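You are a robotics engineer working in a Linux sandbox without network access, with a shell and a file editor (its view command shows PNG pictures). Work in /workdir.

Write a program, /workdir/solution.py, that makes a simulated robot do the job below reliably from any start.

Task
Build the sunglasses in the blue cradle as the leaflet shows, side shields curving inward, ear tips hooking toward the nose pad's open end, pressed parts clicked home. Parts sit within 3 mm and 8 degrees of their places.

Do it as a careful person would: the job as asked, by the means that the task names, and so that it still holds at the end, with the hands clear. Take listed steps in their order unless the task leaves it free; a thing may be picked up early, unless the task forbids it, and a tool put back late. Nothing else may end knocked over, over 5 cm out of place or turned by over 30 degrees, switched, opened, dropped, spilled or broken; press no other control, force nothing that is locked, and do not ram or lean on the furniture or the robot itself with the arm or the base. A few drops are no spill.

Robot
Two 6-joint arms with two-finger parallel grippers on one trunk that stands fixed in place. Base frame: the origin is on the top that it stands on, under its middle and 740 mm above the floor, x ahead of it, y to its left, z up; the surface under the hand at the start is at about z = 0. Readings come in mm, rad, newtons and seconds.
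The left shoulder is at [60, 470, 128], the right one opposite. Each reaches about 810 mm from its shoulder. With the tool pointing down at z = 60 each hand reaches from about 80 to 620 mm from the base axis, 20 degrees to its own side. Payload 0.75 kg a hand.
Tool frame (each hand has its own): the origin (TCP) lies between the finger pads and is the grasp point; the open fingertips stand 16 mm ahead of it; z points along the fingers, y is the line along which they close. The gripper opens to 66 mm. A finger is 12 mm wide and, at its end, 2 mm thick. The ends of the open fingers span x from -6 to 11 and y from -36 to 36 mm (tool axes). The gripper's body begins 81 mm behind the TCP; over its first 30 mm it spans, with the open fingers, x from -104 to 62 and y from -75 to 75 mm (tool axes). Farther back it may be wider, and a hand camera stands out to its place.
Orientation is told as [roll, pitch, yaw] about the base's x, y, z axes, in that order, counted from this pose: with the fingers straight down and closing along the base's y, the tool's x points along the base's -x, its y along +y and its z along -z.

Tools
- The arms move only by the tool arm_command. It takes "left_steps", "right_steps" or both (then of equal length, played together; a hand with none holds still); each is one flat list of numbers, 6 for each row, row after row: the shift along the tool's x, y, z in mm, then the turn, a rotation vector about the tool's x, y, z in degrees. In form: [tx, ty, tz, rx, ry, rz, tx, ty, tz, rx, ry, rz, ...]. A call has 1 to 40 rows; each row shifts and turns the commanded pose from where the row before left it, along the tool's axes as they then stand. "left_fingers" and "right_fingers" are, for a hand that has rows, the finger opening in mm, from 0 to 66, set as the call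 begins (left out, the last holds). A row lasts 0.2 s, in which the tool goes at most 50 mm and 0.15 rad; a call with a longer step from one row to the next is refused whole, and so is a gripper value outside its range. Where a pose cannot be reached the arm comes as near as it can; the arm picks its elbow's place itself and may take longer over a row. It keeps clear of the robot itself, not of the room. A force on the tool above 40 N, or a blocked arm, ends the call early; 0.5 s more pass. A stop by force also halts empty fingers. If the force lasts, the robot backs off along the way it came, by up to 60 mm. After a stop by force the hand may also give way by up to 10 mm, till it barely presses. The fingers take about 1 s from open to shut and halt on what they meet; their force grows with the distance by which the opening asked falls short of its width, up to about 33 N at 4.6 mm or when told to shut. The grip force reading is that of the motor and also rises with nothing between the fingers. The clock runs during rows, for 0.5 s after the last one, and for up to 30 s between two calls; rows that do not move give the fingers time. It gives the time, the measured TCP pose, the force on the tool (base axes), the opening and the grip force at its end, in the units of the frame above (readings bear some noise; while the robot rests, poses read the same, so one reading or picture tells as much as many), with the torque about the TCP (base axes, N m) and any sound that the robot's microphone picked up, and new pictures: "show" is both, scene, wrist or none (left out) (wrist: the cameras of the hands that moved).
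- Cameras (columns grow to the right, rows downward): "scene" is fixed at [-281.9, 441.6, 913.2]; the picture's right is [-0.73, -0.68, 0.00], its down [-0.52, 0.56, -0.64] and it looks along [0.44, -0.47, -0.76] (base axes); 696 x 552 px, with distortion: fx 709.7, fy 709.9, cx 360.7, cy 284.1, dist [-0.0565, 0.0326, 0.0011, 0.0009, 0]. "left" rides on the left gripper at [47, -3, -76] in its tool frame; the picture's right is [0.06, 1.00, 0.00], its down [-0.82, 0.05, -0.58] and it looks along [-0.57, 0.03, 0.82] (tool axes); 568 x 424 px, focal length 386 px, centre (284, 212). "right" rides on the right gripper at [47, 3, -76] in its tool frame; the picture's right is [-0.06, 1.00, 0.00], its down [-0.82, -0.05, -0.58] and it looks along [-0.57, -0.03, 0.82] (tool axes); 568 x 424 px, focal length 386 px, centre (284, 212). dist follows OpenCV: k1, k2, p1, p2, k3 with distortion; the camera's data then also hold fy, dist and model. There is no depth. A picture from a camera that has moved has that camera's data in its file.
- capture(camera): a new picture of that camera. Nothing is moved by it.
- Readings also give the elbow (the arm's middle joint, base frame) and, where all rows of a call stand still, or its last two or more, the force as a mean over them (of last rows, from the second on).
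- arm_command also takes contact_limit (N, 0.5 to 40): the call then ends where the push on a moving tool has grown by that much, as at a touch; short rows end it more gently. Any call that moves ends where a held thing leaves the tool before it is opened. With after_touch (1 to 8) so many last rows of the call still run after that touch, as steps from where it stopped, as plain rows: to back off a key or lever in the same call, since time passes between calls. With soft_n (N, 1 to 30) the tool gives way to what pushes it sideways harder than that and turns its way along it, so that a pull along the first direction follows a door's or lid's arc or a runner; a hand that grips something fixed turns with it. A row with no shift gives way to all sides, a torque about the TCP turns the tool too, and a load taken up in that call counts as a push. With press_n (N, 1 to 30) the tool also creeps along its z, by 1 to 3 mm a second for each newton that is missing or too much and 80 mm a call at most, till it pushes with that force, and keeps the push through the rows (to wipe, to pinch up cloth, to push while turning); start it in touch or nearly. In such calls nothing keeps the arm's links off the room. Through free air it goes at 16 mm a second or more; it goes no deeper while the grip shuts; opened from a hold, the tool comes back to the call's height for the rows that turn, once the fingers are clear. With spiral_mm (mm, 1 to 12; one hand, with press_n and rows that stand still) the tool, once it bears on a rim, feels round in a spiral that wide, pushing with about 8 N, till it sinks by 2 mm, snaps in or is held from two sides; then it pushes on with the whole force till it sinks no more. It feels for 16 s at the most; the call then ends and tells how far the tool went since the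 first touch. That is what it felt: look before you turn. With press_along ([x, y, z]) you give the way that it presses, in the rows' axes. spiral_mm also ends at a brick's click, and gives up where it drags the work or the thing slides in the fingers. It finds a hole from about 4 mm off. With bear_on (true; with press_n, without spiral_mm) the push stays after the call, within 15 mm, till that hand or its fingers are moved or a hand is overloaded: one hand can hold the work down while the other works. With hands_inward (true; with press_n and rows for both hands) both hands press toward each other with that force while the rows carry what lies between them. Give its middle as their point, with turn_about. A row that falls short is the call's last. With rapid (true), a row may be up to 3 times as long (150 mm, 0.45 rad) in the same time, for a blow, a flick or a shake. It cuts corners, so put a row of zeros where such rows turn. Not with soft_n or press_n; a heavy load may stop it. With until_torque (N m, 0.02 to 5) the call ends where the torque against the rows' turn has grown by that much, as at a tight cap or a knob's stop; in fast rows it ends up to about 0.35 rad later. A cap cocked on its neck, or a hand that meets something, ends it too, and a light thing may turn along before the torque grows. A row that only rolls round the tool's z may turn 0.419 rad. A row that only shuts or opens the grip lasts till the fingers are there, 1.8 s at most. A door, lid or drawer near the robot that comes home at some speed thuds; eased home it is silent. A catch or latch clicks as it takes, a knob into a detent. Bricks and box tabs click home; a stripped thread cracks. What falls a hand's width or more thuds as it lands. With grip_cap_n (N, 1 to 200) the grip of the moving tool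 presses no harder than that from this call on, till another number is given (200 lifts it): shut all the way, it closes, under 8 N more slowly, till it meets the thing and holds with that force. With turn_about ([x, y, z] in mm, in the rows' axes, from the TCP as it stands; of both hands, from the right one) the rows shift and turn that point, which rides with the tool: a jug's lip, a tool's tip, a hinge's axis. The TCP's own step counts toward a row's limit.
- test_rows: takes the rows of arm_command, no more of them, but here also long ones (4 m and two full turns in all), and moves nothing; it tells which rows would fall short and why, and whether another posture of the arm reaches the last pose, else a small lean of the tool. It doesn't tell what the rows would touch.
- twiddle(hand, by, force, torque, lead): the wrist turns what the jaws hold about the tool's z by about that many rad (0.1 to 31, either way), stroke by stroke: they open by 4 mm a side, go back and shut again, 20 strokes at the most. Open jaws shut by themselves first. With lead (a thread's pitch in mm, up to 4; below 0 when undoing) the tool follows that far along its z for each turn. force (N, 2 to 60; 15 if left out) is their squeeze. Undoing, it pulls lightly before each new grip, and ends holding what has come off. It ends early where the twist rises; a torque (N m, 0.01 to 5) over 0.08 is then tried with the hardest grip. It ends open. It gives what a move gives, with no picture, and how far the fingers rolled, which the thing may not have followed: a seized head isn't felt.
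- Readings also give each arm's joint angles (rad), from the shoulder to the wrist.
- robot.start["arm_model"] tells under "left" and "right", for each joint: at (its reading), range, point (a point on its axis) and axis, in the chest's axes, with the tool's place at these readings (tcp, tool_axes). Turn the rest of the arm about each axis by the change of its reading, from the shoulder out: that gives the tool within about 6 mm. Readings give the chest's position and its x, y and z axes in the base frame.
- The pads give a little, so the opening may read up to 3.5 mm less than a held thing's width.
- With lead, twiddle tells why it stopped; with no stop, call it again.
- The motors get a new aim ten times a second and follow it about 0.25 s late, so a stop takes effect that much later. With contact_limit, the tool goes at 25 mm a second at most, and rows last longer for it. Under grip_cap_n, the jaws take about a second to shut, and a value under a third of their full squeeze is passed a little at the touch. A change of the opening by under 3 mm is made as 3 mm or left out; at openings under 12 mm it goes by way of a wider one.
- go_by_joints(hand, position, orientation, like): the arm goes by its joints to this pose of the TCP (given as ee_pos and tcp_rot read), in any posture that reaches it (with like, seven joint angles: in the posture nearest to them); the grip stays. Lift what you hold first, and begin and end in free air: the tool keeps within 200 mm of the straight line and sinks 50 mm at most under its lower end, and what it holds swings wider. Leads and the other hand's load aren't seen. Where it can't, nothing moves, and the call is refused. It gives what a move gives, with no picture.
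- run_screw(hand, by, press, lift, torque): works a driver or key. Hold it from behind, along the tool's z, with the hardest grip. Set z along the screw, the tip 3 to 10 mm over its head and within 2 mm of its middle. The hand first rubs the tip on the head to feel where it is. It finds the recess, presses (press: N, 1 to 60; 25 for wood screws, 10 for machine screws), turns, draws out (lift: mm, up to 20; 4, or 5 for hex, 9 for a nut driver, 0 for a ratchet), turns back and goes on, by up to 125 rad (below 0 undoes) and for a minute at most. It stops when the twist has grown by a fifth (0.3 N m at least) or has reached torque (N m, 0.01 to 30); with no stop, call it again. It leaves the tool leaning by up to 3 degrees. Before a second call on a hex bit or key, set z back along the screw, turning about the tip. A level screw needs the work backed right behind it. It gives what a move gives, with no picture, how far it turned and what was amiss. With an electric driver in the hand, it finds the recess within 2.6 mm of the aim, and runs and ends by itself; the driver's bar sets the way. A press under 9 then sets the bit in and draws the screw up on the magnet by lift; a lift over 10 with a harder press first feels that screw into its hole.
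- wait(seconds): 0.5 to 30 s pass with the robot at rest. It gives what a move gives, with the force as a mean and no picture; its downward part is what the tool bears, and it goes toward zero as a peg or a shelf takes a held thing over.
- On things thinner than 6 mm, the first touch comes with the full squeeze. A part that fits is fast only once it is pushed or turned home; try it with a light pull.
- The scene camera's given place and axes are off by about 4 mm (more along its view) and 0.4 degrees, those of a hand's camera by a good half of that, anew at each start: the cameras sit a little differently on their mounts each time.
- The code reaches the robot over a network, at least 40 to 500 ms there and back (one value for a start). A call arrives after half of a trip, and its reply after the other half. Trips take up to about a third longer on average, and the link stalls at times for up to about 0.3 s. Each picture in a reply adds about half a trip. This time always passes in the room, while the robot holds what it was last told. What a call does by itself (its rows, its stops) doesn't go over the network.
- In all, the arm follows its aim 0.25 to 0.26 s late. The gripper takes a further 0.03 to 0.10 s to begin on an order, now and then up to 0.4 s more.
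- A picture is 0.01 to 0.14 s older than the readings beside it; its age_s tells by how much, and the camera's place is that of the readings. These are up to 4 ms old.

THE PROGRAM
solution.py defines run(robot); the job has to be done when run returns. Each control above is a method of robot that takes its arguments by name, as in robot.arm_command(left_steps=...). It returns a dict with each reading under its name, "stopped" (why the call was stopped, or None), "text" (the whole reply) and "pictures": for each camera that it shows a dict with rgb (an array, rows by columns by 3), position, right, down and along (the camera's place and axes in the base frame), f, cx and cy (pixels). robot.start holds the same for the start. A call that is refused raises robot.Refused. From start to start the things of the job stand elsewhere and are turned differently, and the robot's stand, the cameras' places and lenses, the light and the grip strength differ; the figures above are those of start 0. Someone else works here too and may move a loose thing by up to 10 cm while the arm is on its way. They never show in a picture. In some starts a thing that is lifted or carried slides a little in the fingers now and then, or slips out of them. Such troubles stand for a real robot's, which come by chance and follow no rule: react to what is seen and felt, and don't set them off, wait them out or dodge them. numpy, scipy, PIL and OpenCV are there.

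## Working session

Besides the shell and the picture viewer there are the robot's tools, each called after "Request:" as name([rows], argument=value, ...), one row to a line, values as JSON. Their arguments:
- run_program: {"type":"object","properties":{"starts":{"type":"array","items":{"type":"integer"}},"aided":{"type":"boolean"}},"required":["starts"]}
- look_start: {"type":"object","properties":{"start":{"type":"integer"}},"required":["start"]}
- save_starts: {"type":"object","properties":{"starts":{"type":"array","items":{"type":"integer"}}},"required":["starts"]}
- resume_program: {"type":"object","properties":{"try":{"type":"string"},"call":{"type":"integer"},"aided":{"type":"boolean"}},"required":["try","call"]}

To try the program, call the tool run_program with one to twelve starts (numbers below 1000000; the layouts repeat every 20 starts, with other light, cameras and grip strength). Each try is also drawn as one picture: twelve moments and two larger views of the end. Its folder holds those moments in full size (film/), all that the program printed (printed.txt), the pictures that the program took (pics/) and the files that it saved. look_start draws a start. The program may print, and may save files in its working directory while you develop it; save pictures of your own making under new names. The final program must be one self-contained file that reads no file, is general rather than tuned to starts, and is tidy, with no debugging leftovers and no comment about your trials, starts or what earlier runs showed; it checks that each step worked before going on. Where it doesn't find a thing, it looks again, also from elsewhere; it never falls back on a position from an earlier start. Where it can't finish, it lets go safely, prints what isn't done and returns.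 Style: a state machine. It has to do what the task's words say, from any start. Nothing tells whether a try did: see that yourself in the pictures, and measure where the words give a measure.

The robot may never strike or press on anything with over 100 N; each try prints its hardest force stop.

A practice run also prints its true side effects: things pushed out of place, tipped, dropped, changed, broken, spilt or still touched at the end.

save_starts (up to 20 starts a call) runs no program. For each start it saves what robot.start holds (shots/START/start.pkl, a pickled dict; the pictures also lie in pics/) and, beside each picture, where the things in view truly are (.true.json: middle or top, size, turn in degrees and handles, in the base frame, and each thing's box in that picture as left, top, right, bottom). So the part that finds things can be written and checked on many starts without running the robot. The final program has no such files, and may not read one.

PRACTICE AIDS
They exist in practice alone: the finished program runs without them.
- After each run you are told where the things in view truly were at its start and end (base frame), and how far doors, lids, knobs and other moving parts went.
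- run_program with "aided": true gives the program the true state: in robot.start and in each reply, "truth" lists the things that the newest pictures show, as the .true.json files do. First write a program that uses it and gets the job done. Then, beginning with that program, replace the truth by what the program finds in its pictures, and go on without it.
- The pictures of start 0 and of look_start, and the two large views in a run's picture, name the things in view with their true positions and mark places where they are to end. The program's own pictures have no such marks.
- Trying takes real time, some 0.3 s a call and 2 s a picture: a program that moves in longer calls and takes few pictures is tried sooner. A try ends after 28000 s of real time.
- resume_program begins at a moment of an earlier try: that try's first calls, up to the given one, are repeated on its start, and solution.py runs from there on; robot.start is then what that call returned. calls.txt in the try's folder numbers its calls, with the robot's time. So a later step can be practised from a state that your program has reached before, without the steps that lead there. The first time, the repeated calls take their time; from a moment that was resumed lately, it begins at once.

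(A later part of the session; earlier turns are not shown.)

```bash
cd /workdir && ls && wc -l src/*.py dev/*.py && cat src/a_geometry.py
```

```text
__pycache__
data
dev
mk.sh
pics
runs
shots
solution.py
src
start0
   329 src/a_geometry.py
   410 src/b_vision.py
   141 src/c_fit.py
    99 src/d_arm.py
    72 dev/ba.py
    22 dev/col.py
    18 dev/crop.py
    29 dev/e1.py
    17 dev/e2.py
    12 dev/e3.py
    45 dev/e4.py
    22 dev/e5.py
    32 dev/e6.py
    26 dev/e7.py
    12 dev/e8.py
   161 dev/eng0.py
   105 dev/exp_base.py
    50 dev/fing.py
    22 dev/grid.py
    37 dev/lib.py
    64 dev/lib0.py
    16 dev/mont.py
    81 dev/par0.py
    13 dev/plot.py
    24 dev/t_board.py
     5 dev/t_cal.py
    23 dev/t_rec.py
  1887 total
"""Builds the sunglasses in the blue cradle.

Every thing is a small set of convex solids. The hand cameras track the edges of these
solids, which calibrates the arms and locates board, frame and parts. A state machine
then takes each part of the leaflet through find, pick, carry, fit and check.
Lengths are in mm and angles in rad; poses are 4 x 4 matrices.
"""
import functools
import itertools
from dataclasses import dataclass

import cv2
import numpy as np
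from scipy.spatial import ConvexHull

X, Y, Z = np.eye(3)
DEG = np.pi / 180


# ---------------------------------------------------------------- poses

def pose(rotation=None, position=(0, 0, 0)):
    m = np.eye(4)
    m[:3, 3] = position
    if rotation is not None:
        m[:3, :3] = rotation
    return m


def shift(*position):
    return pose(position=np.ravel(position))


def turn(vector):
    return cv2.Rodrigues(np.asarray(vector, float))[0]


def turn_vector(rotation):
    return cv2.Rodrigues(np.ascontiguousarray(rotation))[0].ravel()


def turn_between(a, b):
    """The smallest rotation that takes direction a to direction b."""
    axis = np.cross(a, b)
    if np.linalg.norm(axis) < 1e-6:
        axis = np.cross(a, X if abs(a[0]) < 0.9 else Y)
    return turn(unit(axis) * angle(a, b))


def inverse(m):
    return pose(m[:3, :3].T, -m[:3, :3].T @ m[:3, 3])


def apply(m, points):
    return np.asarray(points, float) @ m[:3, :3].T + m[:3, 3]


def from_twist(v):
    return pose(turn(v[3:]), v[:3])


def to_twist(m):
    return np.r_[m[:3, 3], turn_vector(m[:3, :3])]


def turned_about(point, vector):
    return shift(point) @ pose(turn(vector)) @ shift(-np.asarray(point, float))


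def blend(a, b, share):
    return a @ from_twist(share * to_twist(inverse(a) @ b))


def unit(v):
    return np.asarray(v, float) / np.linalg.norm(v)


def angle(a, b):
    return np.arccos(np.clip(unit(a) @ unit(b), -1, 1))


def size(v):
    return float(np.linalg.norm(v))


# ---------------------------------------------------------------- shapes

COLOURS = dict(
    white=(225, 222, 220), cradle=(60, 85, 125), mat=(170, 170, 172), wood=(175, 125, 75),
    table=(160, 105, 62), black=(30, 30, 32), robot=(48, 48, 52), red=(205, 55, 55),
    blue=(45, 85, 175), green=(60, 160, 80), yellow=(190, 160, 35), orange=(200, 95, 30),
    brown=(75, 48, 30), rim=(215, 180, 135))
MATERIALS = list(COLOURS)
PALETTE = np.array(list(COLOURS.values()), float)


def rectangle(x0, x1, y0, y1, z):
    return np.array([[x0, y0, z], [x1, y0, z], [x1, y1, z], [x0, y1, z]], float)


def centred(half_x, half_y, z, x=0, y=0):
    return rectangle(x - half_x, x + half_x, y - half_y, y + half_y, z)


def upright(x, y0, y1, z0, z1):
    return np.array([[x, y0, z0], [x, y1, z0], [x, y1, z1], [x, y0, z1]], float)


def loft(first, second, material, edges='fsj'):
    """A convex solid between two outlines; edges names those that show: of the first
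    outline, of the second, and those that join the two."""
    return np.vstack([first, second]), material, edges


def box(x0, x1, y0, y1, z0, z1, material, edges='fsj'):
    return loft(rectangle(x0, x1, y0, y1, z0), rectangle(x0, x1, y0, y1, z1), material, edges)


def tube(outer0, outer1, inner0, inner1, material):
    def wall(outer, inner, k):
        return np.array([outer[k], outer[k - 1], inner[k - 1], inner[k]])
    return [loft(wall(outer0, inner0, k), wall(outer1, inner1, k), material) for k in range(4)]


def ring(y, profile, material, count=28):
    r, z = np.array(profile, float).T
    cuts = [np.c_[r * np.cos(a), y + r * np.sin(a), z] for a in np.linspace(0, 2 * np.pi, count + 1)]
    return [loft(a, b, material, 'j') for a, b in zip(cuts, cuts[1:])]


def disc(x, y, radius, z0, z1, material, edges='fs', count=40):
    a = np.arange(count) * 2 * np.pi / count
    rims = [np.c_[x + radius * np.cos(a), y + radius * np.sin(a), np.full(count, z)] for z in (z0, z1)]
    return loft(*rims, material, edges)


def faces(points):
    """The planes of a convex hull, as rows of outward normal and offset."""
    return np.unique(ConvexHull(points).equations.round(5), axis=0)


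class Shape:
    """Convex solids, with their face planes and with samples along their visible edges."""

    def __init__(self, solids, spacing=1.5):
        self.corners = [corners for corners, _, _ in solids]
        self.materials = [MATERIALS.index(material) for _, material, _ in solids]
        self.material, self.vertices = solids[0][1], np.vstack(self.corners)
        self.centres = np.array([c.mean(0) for c in self.corners])
        self.radii = np.array([np.linalg.norm(c - c.mean(0), axis=1).max() for c in self.corners])
        self.planes = [faces(c) for c in self.corners]
        self.middle = (self.vertices.min(0) + self.vertices.max(0)) / 2
        self.radius = np.linalg.norm(self.vertices - self.middle, axis=1).max()
        samples = [np.zeros((0, 6))]
        for corners, _, edges in solids:
            n = len(corners) // 2
            pairs = dict(f=[(k, (k + 1) % n) for k in range(n)],
                         s=[(n + k, n + (k + 1) % n) for k in range(n)],
                         j=[(k, n + k) for k in range(n)])
            for i, j in itertools.chain(*(pairs[kind] for kind in edges)):
                run = corners[j] - corners[i]
                if size(run) > 0.8:
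                    count = int(np.clip(round(size(run) / spacing), 1, 120))
                    shares = (np.arange(count)[:, None] + 0.5) / count
                    samples.append(np.c_[corners[i] + shares * run, np.tile(unit(run), (count, 1))])
        self.points, self.tangents = np.hsplit(np.vstack(samples), 2)

    def resting_faces(self):
        """The outward normals of the sides on which the shape lies without tipping."""
        weight = np.average(self.centres, axis=0, weights=[ConvexHull(c).volume for c in self.corners])
        planes, stable = faces(self.vertices), []
        for normal, offset in zip(planes[:, :3], planes[:, 3]):
            height = -(normal @ weight + offset)
            slant = np.sqrt(np.maximum(1 - (planes[:, :3] @ normal) ** 2, 0))
            others = slant > 0.03
            inside = -(planes[others, :3] @ (weight + height * normal) + planes[others, 3]) / slant[others]
            if inside.min() > 0.15 * height and all(angle(normal, known) > 0.2 for known in stable):
                stable.append(normal)
        return stable

    def distance(self, points):
        """A lower bound on each point's distance from the shape, below 0 inside it."""
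        return np.min([(points @ p[:, :3].T + p[:, 3]).max(1) for p in self.planes], axis=0)


# The board's and the frame's origin is on the table, under the middle of the frame.
BOARD_TOP = 9.0
BOARD_X, BOARD_Y = (-120, 80), (-250, 250)
RIM_Y, SOCKET_X, SOCKET_Y, STUD_X = 34.0, 4.0, 66.0, 7.5
HOLDER_X, HOLDER_Y, PEG_Y, PEDESTAL_X, PEDESTAL_Y = 35.0, 135.0, 205.0, -75.0, 130.0


def board_shape():
    solids = [box(*BOARD_X, *BOARD_Y, 0, 7.9, 'wood', ''), box(*BOARD_X, *BOARD_Y, 7.9, 8, 'rim', 's'),
              box(-115, 75, -245, 245, 8, BOARD_TOP, 'mat', ''),
              box(-37.3, 37.3, -82.3, 82.3, BOARD_TOP, 17, 'cradle'),
              box(-108, -64.2, -17, 17, BOARD_TOP, 14.3, 'wood'),
              box(-80, -76, -2, 2, 14.3, 19.5, 'wood', '')]
    for s in (-1, 1):
        solids += [box(u * 27.2, u * 35, s * 22, s * 46, 17, 21, 'cradle', '') for u in (-1, 1)]
        solids += [box(-8, 16, s * 72.7, s * 80, 17, 21, 'cradle', ''),
                   disc(PEDESTAL_X, s * PEDESTAL_Y, 13, BOARD_TOP, 21, 'mat', '', 12),
                   loft(*(centred(11.8, 11.8, z, HOLDER_X, s * PEG_Y) for z in (BOARD_TOP, 14.7)), 'wood'),
                   loft(*(centred(2.8, 1.3, z, HOLDER_X, s * PEG_Y) for z in (14.7, 25)), 'wood', '')]
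        solids += tube(*(centred(a, b, z, HOLDER_X, s * HOLDER_Y)
                         for a, b in ((15, 11), (7.7, 4.1)) for z in (BOARD_TOP, 33)), 'wood')
    return Shape(solids, 2.5)


def frame_shape():
    solids = [box(2, 13, -12, 12, 17, 23.3, 'white'),
              loft(centred(2.4, 2.4, 23.3, STUD_X), centred(2.4, 2.4, 27.2, STUD_X), 'white'),
              loft(centred(2.4, 2.4, 27.2, STUD_X), centred(1.8, 1.8, 29.7, STUD_X), 'white', 's')]
    for s in (-1, 1):
        def cut(a, b, z):
            return centred(a, b, z, SOCKET_X, s * 66.15)
        solids += ring(s * RIM_Y, [(18.75, 17), (21.45, 17), (21.45, 20.3), (18.75, 20.3)], 'white')
        solids += ring(s * RIM_Y, [(21.45, 17), (26.5, 17), (26.5, 23.5), (22.8, 23.5), (21.45, 21.2)], 'white')
        solids += tube(cut(9.05, 5.7, 17), cut(9.05, 5.7, 28.2), cut(4.2, 2.25, 17), cut(4.2, 2.25, 28.2), 'white')
        solids += tube(cut(9.05, 5.7, 28.2), cut(9.05, 5.7, 30), cut(4.2, 2.25, 28.2), cut(5.2, 3.2, 30), 'white')
        solids += [box(-4, 12, s * 56, s * 61, 17, 21, 'white', '')]
    return Shape(solids, 2.0)


# A part's origin is the middle of its lower end, and its axes are those of its place.
def lens_shape():
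    return Shape([disc(0, 0, 21, 0, 4, 'brown')])


def nose_shape():
    solids = tube(*(centred(half, half, z) for half in (6.05, 2.9) for z in (0, 7)), 'orange')
    solids += [loft(centred(6.05, 6.05, 7), centred(6.05, 6.05, 11), 'orange')]
    solids += [loft(upright(-6, s * 2.2, s * 6, 1.1, 11), upright(-23.4, s * 8, s * 11, 1.1, 11), 'orange', 'sj')
               for s in (-1, 1)]
    return Shape(solids, 1.0)


def temple_shape(colour):
    return Shape([loft(centred(4, 2, 0), centred(4, 2, 10), colour),
                  loft(centred(5.8, 2.25, 10), centred(5.8, 2.25, 76.5), colour),
                  loft(centred(5.8, 2.25, 76.5), centred(4.1, 1.65, 85.5), colour, 'sj'),
                  loft(centred(3.05, 1.4, 85.5), centred(3.05, 1.4, 100), colour, 'j'),
                  loft(centred(3.05, 1.4, 100), centred(2.4, 1.0, 101), colour, 's')])


def shield_shape():
    solids = tube(*(centred(a, b, z) for a, b in ((9.25, 5.55), (6.9, 3.35)) for z in (0, 22)), 'black')
    for s in (-1, 1):
        root, bend, end = (upright(s * 9.25, -1.45, 1.45, 0, 21.9), upright(s * 17, 2, 4.9, 0, 18.85),
                           upright(s * 24.5, 9.5, 12.3, 0, 8.8))
        solids += [loft(root, bend, 'black', 'j'), loft(bend, end, 'black', 'sj')]
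    return Shape(solids)


def tip_shape(colour):
    cuts = [centred(6.45, 4.5, 0), centred(6.45, 4.5, 15), rectangle(-6.7, 4.7, -3.9, 3.9, 26),
            rectangle(-12.5, -1.8, -3.3, 3.3, 37), rectangle(-23, -15.3, -2.7, 2.7, 48)]
    return Shape([loft(a, b, colour) for a, b in zip(cuts, cuts[1:])])


FINGERTIP = np.array([3.4, 0, 15.7])        # middle of the line between the tips, tool frame


def finger_shape(side):
    def cut(back, thickness):
        return rectangle(-1.55 - 0.355 * back, 8.4 + 0.21 * back, side * (0.098 * back - 0.1),
                         side * thickness, FINGERTIP[2] - back)
    a = np.arange(8) * np.pi / 4
    bulge = [np.c_[21 + 10 * np.cos(a), np.full(8, side * y), 10 * np.sin(a) - 53] for y in (6.5, 27)]
    return Shape([loft(cut(0, 1.55), cut(35, 15.7), 'robot', 'fj'), loft(cut(35, 15.7), cut(55, 26), 'robot', ''),
                  loft(cut(55, 26), cut(76, 28), 'robot', ''), loft(*bulge, 'robot', ''),
                  box(-18, 24, side * 7, side * 28, -82, -58, 'robot', '')], 1.0)


BOARD, FRAME = board_shape(), frame_shape()
TABLE = Shape([box(-150, 800, -700, 700, -30, 0, 'table', '')])
LEAFLET = Shape([loft(centred(96, 210, 0), centred(1, 210, 265, x=38), 'white')], 6.0)
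STANDS = Shape([disc(0, 0, 54, 0, 62, 'robot', '', 12), disc(0, 0, 29, 62, 700, 'robot', '', 12),
                *(disc(60, y, radius, 0, top, 'robot', '', 16)
                  for y in (-470, 470) for radius, top in ((114, 18), (76, 170)))])
FINGERS = {side: finger_shape(side) for side in (-1, 1)}
GRIPPER = Shape([box(-22, 24, -75, 75, -108, -81, 'robot'), box(-48, 26, -28, 28, -215, -108, 'robot'),
                 box(24, 62, -12, 12, -94, -66, 'robot'), box(-106, -48, -24, 24, -152, -102, 'robot')], 8.0)


# ---------------------------------------------------------------- arm geometry

UPPER_ARM, FOREARM, HAND_LENGTH = np.array([59.55, 0, 300]), 300.0, 199.7
JOINT_LOW = np.array([-2.9, -1.0, 0.33, -2.9, 0.25, -2.9])
JOINT_HIGH = np.array([2.9, 1.17, 2.7, 2.9, 2.12, 2.9])
TOOL_DOWN = np.diag([-1.0, 1.0, -1.0])


def tool_rotation(yaw, pitch=0.0):
    return turn(yaw * Z) @ turn(pitch * Y) @ TOOL_DOWN


def forward(side, q):
    """Tool pose from joint angles; side is 1 for the left arm and -1 for the right."""
    upper = turn(q[0] * Z) @ turn(q[1] * Y)
    fore = upper @ turn(q[2] * Y)
    tool = fore @ turn(q[3] * Z) @ turn(q[4] * Y) @ turn(q[5] * Z)
    return pose(tool, shoulder(side) + upper @ UPPER_ARM + FOREARM * fore[:, 2] + HAND_LENGTH * tool[:, 2])


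def backward(side, tool):
    """Joint angles for a tool pose; beyond its reach the arm comes out straight."""
    wrist = tool[:3, 3] - HAND_LENGTH * tool[:3, 2] - shoulder(side)
    upper, lean = size(UPPER_ARM), np.arctan2(UPPER_ARM[0], UPPER_ARM[2])
    bend = np.arccos(np.clip((wrist @ wrist - upper ** 2 - FOREARM ** 2) / (2 * upper * FOREARM), -1, 1))
    waist = np.arctan2(wrist[1], wrist[0])
    lift = (np.arctan2(size(wrist[:2]), wrist[2]) - lean
            - np.arctan2(FOREARM * np.sin(bend), upper + FOREARM * np.cos(bend)))
    m = (turn(waist * Z) @ turn((lift + bend + lean) * Y)).T @ tool[:3, :3]
    return np.array([waist, lift, bend + lean, np.arctan2(m[1, 2], m[0, 2]),
                     np.arccos(np.clip(m[2, 2], -1, 1)), np.arctan2(m[2, 1], -m[2, 0])])


def shoulder(side):
    return np.array([60.0, 470.0 * side, 128.0])


def camera_mount(side):
    along = unit([-0.5742, 0.0343 * side, 0.818])
    down = unit(np.cross(along, [0.06 * side, 1, 0]))
    return pose(np.c_[np.cross(down, along), down, along], (47.15, -2.75 * side, -76.35))


MOUNTS = {side: camera_mount(side) for side in (-1, 1)}
```

```bash
cd /workdir && cat src/b_vision.py
```

```text
# ---------------------------------------------------------------- pictures and edges

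def cast(scene, rays):
    """What each camera ray meets first in a list of (shape, pose in the camera):
    its depth, the index in the list, the material and the surface normal."""
    depth, normal = np.full(len(rays), 1e4), np.zeros((len(rays), 3))
    body, material = np.full(len(rays), -1), np.full(len(rays), -1)
    directions = rays / np.linalg.norm(rays, axis=1, keepdims=True)
    for index, (shape, placed) in enumerate(scene):
        origin, local = inverse(placed)[:3, 3], rays @ placed[:3, :3]
        centres = apply(placed, shape.centres)
        near = (directions @ centres.T) ** 2 >= (centres ** 2).sum(1) - shape.radii ** 2
        for solid in np.nonzero(near.any(0))[0]:
            chosen, planes = np.nonzero(near[:, solid])[0], shape.planes[solid]
            slope = local[chosen] @ planes[:, :3].T
            slope[np.abs(slope) < 1e-12] = 1e-12
            reach = -(planes[:, :3] @ origin + planes[:, 3]) / slope
            entries = np.where(slope < 0, reach, -1e9)
            enter, leave = entries.max(1), np.where(slope > 0, reach, 1e9).min(1)
            hit = (enter <= leave) & (enter > 0) & (enter < depth[chosen])
            met = chosen[hit]
            depth[met], body[met], material[met] = enter[hit], index, shape.materials[solid]
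            normal[met] = planes[entries[hit].argmax(1), :3] @ placed[:3, :3].T
    return depth, body, material, normal


# Mean and spread of log(red / green), log(green / blue) and log brightness, by material.
TONES = dict(
    mat=((0, 0, -0.1), (0.05, 0.05, 0.33)), cradle=((-0.21, -0.21, -0.6), (0.07, 0.06, 0.33)),
    table=((0.27, 0.33, -0.45), (0.07, 0.08, 0.35)), black=((0, -0.03, -1.6), (0.08, 0.08, 0.4)),
    red=((0.85, 0.11, -0.7), (0.3, 0.1, 0.45)), blue=((-0.35, -0.5, -0.75), (0.17, 0.11, 0.45)),
    green=((-0.68, 0.53, -0.7), (0.18, 0.13, 0.45)), yellow=((0.19, 1.1, -0.7), (0.08, 0.28, 0.45)),
    orange=((0.56, 0.72, -0.6), (0.11, 0.18, 0.5)), brown=((0.22, 0.22, -1.15), (0.1, 0.13, 0.3)))

ALIKE = dict(black=('black', 'robot'), mat=('mat', 'white'), table=('table', 'wood', 'rim'))


def look_alike(materials, material):
    """Which of the materials may pass for the given one in a picture."""
    return np.isin(materials, [MATERIALS.index(name) for name in ALIKE.get(material, (material,))])


def grown(mask, pixels):
    return cv2.dilate(mask.astype(np.uint8), np.ones((2 * pixels + 1,) * 2)) > 0


@dataclass
class Edges:
    """Visible edge samples of a shape: points in its frame, their normals in the picture,
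    and the materials to either side."""
    points: np.ndarray
    normals: np.ndarray
    materials: np.ndarray

    def where(self, chosen):
        return Edges(self.points[chosen], self.normals[chosen], self.materials[chosen])

    @property
    def outline(self):
        return self.materials[:, 0] != self.materials[:, 1]


class Picture:
    """A hand camera's picture, with the readings of that hand."""

    def __init__(self, data, side, reading, gap):
        self.rgb = np.asarray(data['rgb'])[..., :3]
        self.smooth = cv2.GaussianBlur(np.sqrt(self.rgb.astype(np.float32)), (0, 0), 0.7)
        self.height, self.width = self.rgb.shape[:2]
        self.focal, self.centre = data['f'], np.array([data['cx'], data['cy']]) - 0.5
        self.side, self.reading, self.gap = side, reading, gap
        self.tool = self.camera = None

    def misfits(self):
        logs = np.log(cv2.GaussianBlur(self.rgb.astype(np.float32), (0, 0), 0.8) + 6)
        brightness = logs.mean(2) - np.percentile(logs.mean(2), 72) - 0.25
        tone = np.dstack([-np.diff(logs, axis=2), np.maximum(brightness, -1.8)])
        return {name: 4 * np.log1p((((tone - np.float32(mean)) / np.float32(spread)) ** 2).sum(2) / 5)
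                + np.log(np.prod(spread)) for name, (mean, spread) in TONES.items()}

    def likeness(self, material, window=np.s_[:, :], behind=None):
        """For each pixel, from -1 where it surely shows something else to 1 where it shows the material.
        Given the materials behind, other rivals count as unlikely."""
        rivals = []
        for name in TONES.keys() - {material}:
            expected = 1 if behind is None else grown(look_alike(behind, name) | (behind < 0), 3)
            rivals.append(self.misfits[name][window] + 5 * (1 - expected))
        return np.tanh((np.min(rivals, axis=0) - self.misfits[material][window]) / 2).astype(np.float32)

    def project(self, points):
        return points[:, :2] / np.maximum(points[:, 2:], 1) * self.focal + self.centre

    def rays(self, pixels):
        return np.c_[(np.asarray(pixels) - self.centre) / self.focal, np.ones(len(pixels))]

    def contains(self, pixels, border=4):
        return ((pixels > border) & (pixels < (self.width - 1 - border, self.height - 1 - border))).all(1)

    def edges(self, scene, index):
        shape, placed = scene[index]
        points = apply(placed, shape.points)
        pixels = self.project(points)
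        along = self.project(points + 0.1 * shape.tangents @ placed[:3, :3].T) - pixels
        length = np.linalg.norm(along, axis=1)
        seen = (points[:, 2] > 15) & self.contains(pixels) & (length * points[:, 2] > 0.025 * self.focal)
        own, depth, pixels = shape.points[seen], points[seen, 2], pixels[seen]
        normals = along[seen] @ [[0, 1], [-1, 0]] / length[seen, None]
        probes = np.vstack([pixels + offset * normals for offset in (-0.3, 0.3, -2, 2)])
        met, body, material, facing = (a.reshape(4, len(own), *a.shape[1:]) for a in cast(scene, self.rays(probes)))
        visible = ((np.abs(met[:2] - depth) < 1.2) & (body[:2] == index)).any(0) & (met[:2].min(0) > depth - 1.2)
        marked = (material[0] != material[1]) | ((facing[0] * facing[1]).sum(1) < 0.8) | (np.abs(met[0] - met[1]) > 3)
        clean = (material[:2] == material[2:]).all(0)
        return Edges(own, normals, material[:2].T).where(visible & marked & clean)

    def contrasts(self, edges):
        """The direction in colour of the step across each edge; zero where that is not known."""
        step = np.sqrt(PALETTE[edges.materials[:, 1]]) - np.sqrt(PALETTE[edges.materials[:, 0]])
        length = np.linalg.norm(step, axis=1, keepdims=True)
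        known = (length > 1.5) & (edges.materials >= 0).all(1, keepdims=True)
        return known * step / np.maximum(length, 1e-6)

    def match(self, edges, placed, radius):
        """How far along its normal the picture shows each edge, and how clearly (0 to 1)."""
        count = len(edges.points)
        if not count:
            return np.zeros(0), np.zeros(0)
        pixels, normals = self.project(apply(placed, edges.points)), edges.normals
        steps = np.arange(-radius - 1, radius + 1.01, 0.5)
        profile = 0
        for aside in (-1, 0, 1):
            grid = (pixels + aside * normals @ [[0, 1], [-1, 0]])[:, None] + steps[:, None] * normals[:, None]
            profile = profile + cv2.remap(self.smooth, grid.astype(np.float32), None, cv2.INTER_LINEAR,
                                          borderMode=cv2.BORDER_REPLICATE) / 3
        slope, steps = profile[:, 2:] - profile[:, :-2], steps[1:-1]
        strength, contrast = np.linalg.norm(slope, axis=2), self.contrasts(edges)
        agrees = ((slope * contrast[:, None]).sum(2) > 0.3 * strength) | ~contrast.any(1)[:, None]
        peak = np.pad((strength[:, 1:-1] >= strength[:, :-2]) & (strength[:, 1:-1] > strength[:, 2:]), ((0, 0), (1, 1)))
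        merit = peak * agrees * np.sqrt(strength) * np.exp(-0.5 * (steps / (0.8 * radius)) ** 2)
        rows, best = np.arange(count), np.clip(merit.argmax(1), 1, len(steps) - 2)
        before, top, after = (strength[rows, best + k] for k in (-1, 0, 1))
        fine = np.clip(0.5 * (before - after) / np.minimum(before - 2 * top + after, -1e-6), -0.5, 0.5)
        return steps[best] + 0.5 * fine, (merit[rows, best] > 0) * np.clip((top - 0.08) / 0.6, 0, 1)

    def equations(self, edges, placed, radius, samples=50):
        """Normal equations for the twist, in the shape's own frame, that lays its edges on the picture's.
        Neighbouring samples err alike, so all together count as no more than so many samples."""
        if radius > 3:
            edges = edges.where(edges.outline)
        offsets, clarity = self.match(edges, placed, radius)
        points = apply(placed, edges.points)
        gradient = np.c_[edges.normals, -(edges.normals * points[:, :2]).sum(1) / points[:, 2]]
        gradient = (gradient * self.focal / points[:, 2:]) @ placed[:3, :3]
        jacobian = np.c_[gradient, np.cross(edges.points, gradient)]
        weight = clarity ** 2 / (1 + (3 * offsets / radius) ** 2) * np.where(edges.outline, 1, 0.4)
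        weight *= min(1, samples / max(weight.sum(), 1)) / (0.25 * radius) ** 2
        return jacobian.T @ (weight[:, None] * jacobian), jacobian.T @ (weight * offsets)

    def agreement(self, edges, placed, within=1.0):
        """For each edge sample, whether the picture shows it in its place."""
        offsets, clarity = self.match(edges, placed, 2)
        return (np.abs(offsets) < within) & (clarity > 0.1)

    def best_offset(self, edges, placed, reach, turns=(0,), scales=(1,)):
        """Searches the picture for an outline; gives the pixels where its samples fit best."""
        contrast = self.contrasts(edges).astype(np.float32)
        pixels = self.project(apply(placed, edges.points))
        slack, half = 20, int(reach) // 2
        border = 2 * (half + slack) + 2
        blurred = cv2.GaussianBlur(self.smooth, (0, 0), 2.0)
        dx, dy = (np.pad(cv2.Sobel(blurred, cv2.CV_32F, *order) / 8, ((border, border), (border, border), (0, 0)))
                  [::2, ::2] for order in ((1, 0), (0, 1)))
        useful = np.nonzero(contrast.any(1))[0]
        useful = useful[np.unique(np.round(pixels[useful] / 5), axis=0, return_index=True)[1]]
        if len(useful) < 6:
            return pixels
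        maps = []
        for k in useful:
            u, v = np.round((pixels[k] + border) / 2).astype(int)
            window = np.s_[v - half - slack:v + half + slack + 1, u - half - slack:u + half + slack + 1]
            maps.append(np.clip((dx[window] * edges.normals[k, 0] + dy[window] * edges.normals[k, 1]) @ contrast[k],
                                -0.15, 0.35))
        middle, best = pixels[useful].mean(0), (-np.inf, pixels)
        for rotation, scale in itertools.product(turns, scales):
            moved = (pixels - middle) @ turn(rotation * Z)[:2, :2].T * scale + middle
            starts = np.clip(np.round((moved - pixels)[useful] / 2).astype(int), -slack, slack) + slack
            total = sum(m[v:v + 2 * half + 1, u:u + 2 * half + 1] for m, (u, v) in zip(maps, starts))
            if total.max() > best[0]:
                row, column = np.unravel_index(total.argmax(), total.shape)
                best = total.max(), moved + 2 * (np.array([column, row]) - half)
        return best[1]

    def point_equations(self, own, placed, pixels, spread):
        """Normal equations for the twist that brings a shape's points to the given pixels."""
        points = apply(placed, own)
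        matrix, vector = np.zeros((6, 6)), np.zeros(6)
        for axis in (0, 1):
            gradient = np.c_[np.tile(np.eye(2)[axis], (len(own), 1)), -points[:, axis] / points[:, 2]]
            gradient = (gradient * self.focal / points[:, 2:]) @ placed[:3, :3]
            jacobian = np.c_[gradient, np.cross(own, gradient)]
            matrix += jacobian.T @ jacobian
            vector += jacobian.T @ (pixels - self.project(points))[:, axis]
        return matrix / (len(own) * spread ** 2), vector / (len(own) * spread ** 2)

    def silhouette(self, scene, scale=1.0, corner=(0, 0), extent=None):
        """The pixels that a scene covers, in a window of the picture drawn at a scale."""
        width, height = extent or (self.width, self.height)
        mask = np.zeros((height, width), np.uint8)
        for shape, placed in scene:
            for corners in shape.corners:
                points = apply(placed, corners)
                front, behind = points[points[:, 2] >= 5], points[points[:, 2] < 5]
                if len(front):
                    cuts = [a + (b - a) * (a[2] - 5) / (a[2] - b[2]) for a in front for b in behind]
                    pixels = (self.project(np.vstack([front, *cuts])) - corner + 0.5) * scale - 0.5
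                    hull = cv2.convexHull(np.round(pixels * 8).astype(np.int32))
                    cv2.fillConvexPoly(mask, hull, 1, shift=3)
        return mask > 0


def fingers_at(tool, gap):
    return [(FINGERS[side], tool @ shift(0, side * gap / 2, 0)) for side in (-1, 1)]


def seen_from(camera, scene):
    view = inverse(camera)
    return [(shape, view @ placed) for shape, placed in scene]


# ---------------------------------------------------------------- calibration

class Calibration:
    """A Kalman filter over what the readings do not tell: for each arm the zeros of its joints,
    the seat of its camera and the play that is left, and the places of board and frame."""
    JOINTS, SEAT, PLAY = ({1: slice(k, k + 6), -1: slice(k + 18, k + 24)} for k in (0, 6, 12))
    BOARD, FRAME = slice(36, 42), slice(42, 48)
    PLAY_SPREAD = np.array([0.4, 0.4, 0.4, 0.004, 0.004, 0.003])

    def __init__(self):
        arm = np.r_[0.025, 0.02, 0.02, 0.05, 0.04, 0.04, 1.5, 1.5, 2.2, [0.005] * 3, self.PLAY_SPREAD]
        spread = np.r_[arm, arm, 50, 50, 0.2, 1e-4, 1e-4, 0.2, 0.3, 0.3, 0.05, 1e-4, 1e-4, 0.005]
        self.state, self.covariance = np.zeros(48), np.diag(spread ** 2)
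        self.origin = np.eye(4)
        self.posture = {}

    def tool(self, side, reading, state=None):
        """Where the tool truly is at a reading."""
        state = self.state if state is None else state
        return forward(side, backward(side, reading) + state[self.JOINTS[side]]) @ from_twist(state[self.PLAY[side]])

    def joints(self, side, tool):
        """The joint readings at which the tool truly has this pose."""
        return backward(side, tool @ inverse(from_twist(self.state[self.PLAY[side]]))) - self.state[self.JOINTS[side]]

    def mount(self, side, state=None):
        return MOUNTS[side] @ from_twist((self.state if state is None else state)[self.SEAT[side]])

    def board(self, state=None):
        return self.origin @ from_twist((self.state if state is None else state)[self.BOARD])

    def frame(self, state=None):
        return self.board(state) @ from_twist((self.state if state is None else state)[self.FRAME])

    def loosen(self, block, spread):
        self.covariance[block, block] += np.diag(np.square(spread))

    def after_contact(self, slide=1.0):
        """A push may have shifted the board on the table and the frame in its cradle."""
        self.loosen(self.BOARD, [slide, slide, 0, 0, 0, slide / 200])
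        self.loosen(self.FRAME, [0.3, 0.3, 0, 0, 0, 0.004])

    def moved(self, side, reading):
        """The play found in one posture says less about another, the more the two differ."""
        joints, block = backward(side, reading), self.PLAY[side]
        kept = 0.9 * np.exp(-size(joints - self.posture.get(side, joints)) / 0.5)
        self.posture[side] = joints
        self.state[block] *= kept
        self.covariance[block] *= kept
        self.covariance[:, block] *= kept
        self.loosen(block, self.PLAY_SPREAD * np.sqrt(1 - kept ** 2))

    def in_camera(self, picture, state):
        """The poses of board, frame and tool in a picture's camera."""
        hand = inverse(self.mount(picture.side, state))
        view = hand @ inverse(self.tool(picture.side, picture.reading, state))
        return dict(board=view @ self.board(state), frame=view @ self.frame(state), hand=hand)

    def jacobians(self, picture, state):
        at = self.in_camera(picture, state)
        result = {name: np.zeros((6, 48)) for name in at}
        for k in np.r_[self.JOINTS[picture.side], self.SEAT[picture.side], self.PLAY[picture.side], 36:48]:
            nudged = self.in_camera(picture, state + 1e-4 * np.eye(48)[k])
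            for name in at:
                result[name][:, k] = to_twist(inverse(at[name]) @ nudged[name]) / 1e-4
        return result

    def solve(self, state, jacobians, equations):
        """One Gauss-Newton step from state, for equations given as (carrier, matrix, vector)."""
        information = np.linalg.inv(self.covariance)
        vector = information @ (self.state - state)
        for name, matrix, part in equations:
            information = information + jacobians[name].T @ matrix @ jacobians[name]
            vector = vector + jacobians[name].T @ part
        covariance = np.linalg.inv(information)
        return state + covariance @ vector, (covariance + covariance.T) / 2

    def see_fingers(self, picture):
        """Finds the camera's seat from the outline of the open fingers."""
        state = self.state
        jacobians = self.jacobians(picture, state)
        for radius in (0, 6, 4, 3, 2, 2):
            hand = self.in_camera(picture, state)['hand']
            scene = fingers_at(hand, picture.gap)
            found = [picture.edges(scene, k) for k in (0, 1)]
            edges = Edges(np.vstack([e.points + [0, s * picture.gap / 2, 0] for e, s in zip(found, (-1, 1))]),
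                          np.vstack([e.normals for e in found]), np.vstack([e.materials for e in found]))
            edges = edges.where(edges.outline)
            edges.materials[edges.materials < 0] = MATERIALS.index('mat')
            if radius:
                equations = picture.equations(edges, hand, radius, 20)
            else:
                pixels = picture.best_offset(edges, hand, 24, scales=(0.96, 0.98, 1, 1.02, 1.04))
                equations = picture.point_equations(edges.points, hand, pixels, 1.0)
            state, covariance = self.solve(state, jacobians, [('hand', *equations)])
        fits = picture.agreement(edges, self.in_camera(picture, state)['hand']).mean() > 0.7
        if fits:
            self.state, self.covariance = state, covariance
        return fits

    def fit_board(self, picture, occluders, search):
        """Fits the edges of board and frame, first searching so many pixels around. Gives the share
        of their outline that then agrees, its number of samples, the state and the covariance."""
        state, names = self.state, ('board', 'frame')
        for radius in ((0, 8, 6, 4, 3, 2, 2) if search else (5, 3, 2, 2)):
            at = self.in_camera(picture, state)
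            if radius not in (2, 4, 6):
                tool = self.tool(picture.side, picture.reading, state)
                scene = [(BOARD, at['board']), (FRAME, at['frame']), *fingers_at(at['hand'], picture.gap),
                         *seen_from(tool @ inverse(at['hand']), [(TABLE, np.eye(4)), (STANDS, np.eye(4)),
                                                                 *occluders(tool, self.board(state))])]
                edges = {name: picture.edges(scene, k) for k, name in enumerate(names)}
                jacobians = self.jacobians(picture, state)
                if sum(e.outline.sum() for e in edges.values()) < 20:
                    return 0.0, 0, self.state, self.covariance
            if radius:
                equations = [(name, *picture.equations(edges[name], at[name], radius)) for name in names]
            else:
                both = Edges(*(np.vstack([getattr(e, field) for e in edges.values()])
                               for field in ('points', 'normals', 'materials')))
                pixels = picture.best_offset(both, at['board'], search, np.arange(-4, 5, 2) * DEG * search / 50,
                                             1 + np.array([-0.04, 0, 0.04]) * search / 50)
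                equations = [('board', *picture.point_equations(both.points, at['board'], pixels, 1.0))]
            state, covariance = self.solve(state, jacobians, equations)
        at = self.in_camera(picture, state)
        agreed = np.hstack([picture.agreement(e.where(e.outline), at[name]) for name, e in edges.items()])
        return agreed.mean(), len(agreed), state, covariance

    def see_board(self, picture, occluders, search=0):
        """Takes a picture into the filter and notes its camera's pose; tells whether the board was seen."""
        self.moved(picture.side, picture.reading)
        share, count, state, covariance = self.fit_board(picture, occluders, search)
        if count and share < 0.7 and not search:
            before = self.covariance.copy()
            self.after_contact(5.0)
            wider = self.fit_board(picture, occluders, 30)
            self.covariance = before
            if wider[0] > share + 0.15:
                share, count, state, covariance = wider
        if share > 0.55:
            self.state, self.covariance = state, covariance
        picture.share = share
        picture.tool = self.tool(picture.side, picture.reading)
        picture.camera = picture.tool @ self.mount(picture.side)
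        return share > 0.55


def board_guesses(picture, camera):
    """Likely poses of the board in a picture taken from above, the best first."""
    cell, reach = 4.0, 140
    height, radius = 14.0, 70
    grid = (np.arange(2 * reach + 1) - reach) * cell
    below = camera[:3, 3] + camera[:3, 2] * (height - camera[2, 3]) / camera[2, 2]
    plane = np.stack([*np.meshgrid(grid + below[0], grid + below[1]), np.full((len(grid),) * 2, height)], axis=-1)
    pixels = picture.project(apply(inverse(camera), plane.reshape(-1, 3))).reshape(len(grid), -1, 2).astype(np.float32)
    free = ~picture.silhouette(fingers_at(inverse(MOUNTS[picture.side]), picture.gap - 6))
    valid = cv2.remap(free.astype(np.float32), pixels, None, cv2.INTER_NEAREST)

    def features(rgb, weight):
        logs = np.log(rgb.astype(np.float32) + 10)
        both = np.dstack([logs[..., 1], 2 * (logs[..., 2] - logs[..., 0])]) * weight[..., None]
        mean = cv2.GaussianBlur(both, (0, 0), 6) / (cv2.GaussianBlur(weight, (0, 0), 6)[..., None] + 1e-3)
        return np.clip(both - mean * weight[..., None], -0.4, 0.4)

    seen = features(cv2.remap(cv2.GaussianBlur(picture.rgb, (0, 0), 1.5), pixels, None, cv2.INTER_LINEAR), valid)
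    grid = (np.arange(2 * radius + 1) - radius) * cell
    u, v = np.meshgrid(grid, grid)
    above = pose(TOOL_DOWN, (0, 0, 3000))
    rays = np.c_[-u.ravel() / 3000, v.ravel() / 3000, np.ones(u.size)]
    material = cast(seen_from(above, [(shape, np.eye(4)) for shape in (BOARD, FRAME, TABLE)]), rays)[2]
    model = features(PALETTE[np.where(material < 0, MATERIALS.index('table'), material)].reshape(*u.shape, 3),
                     np.ones(u.shape, np.float32))
    guesses = []
    for yaw in np.arange(0, 360, 5):
        template = cv2.warpAffine(model, cv2.getRotationMatrix2D((radius, radius), -float(yaw), 1), u.shape)
        _, score, _, (column, row) = cv2.minMaxLoc(cv2.matchTemplate(seen, template, cv2.TM_CCORR))
        middle = plane[row + radius, column + radius]
        guesses.append((score, pose(turn(yaw * DEG * Z), (*middle[:2], 0))))
    return [placed for _, placed in sorted(guesses, key=lambda guess: -guess[0])]
```

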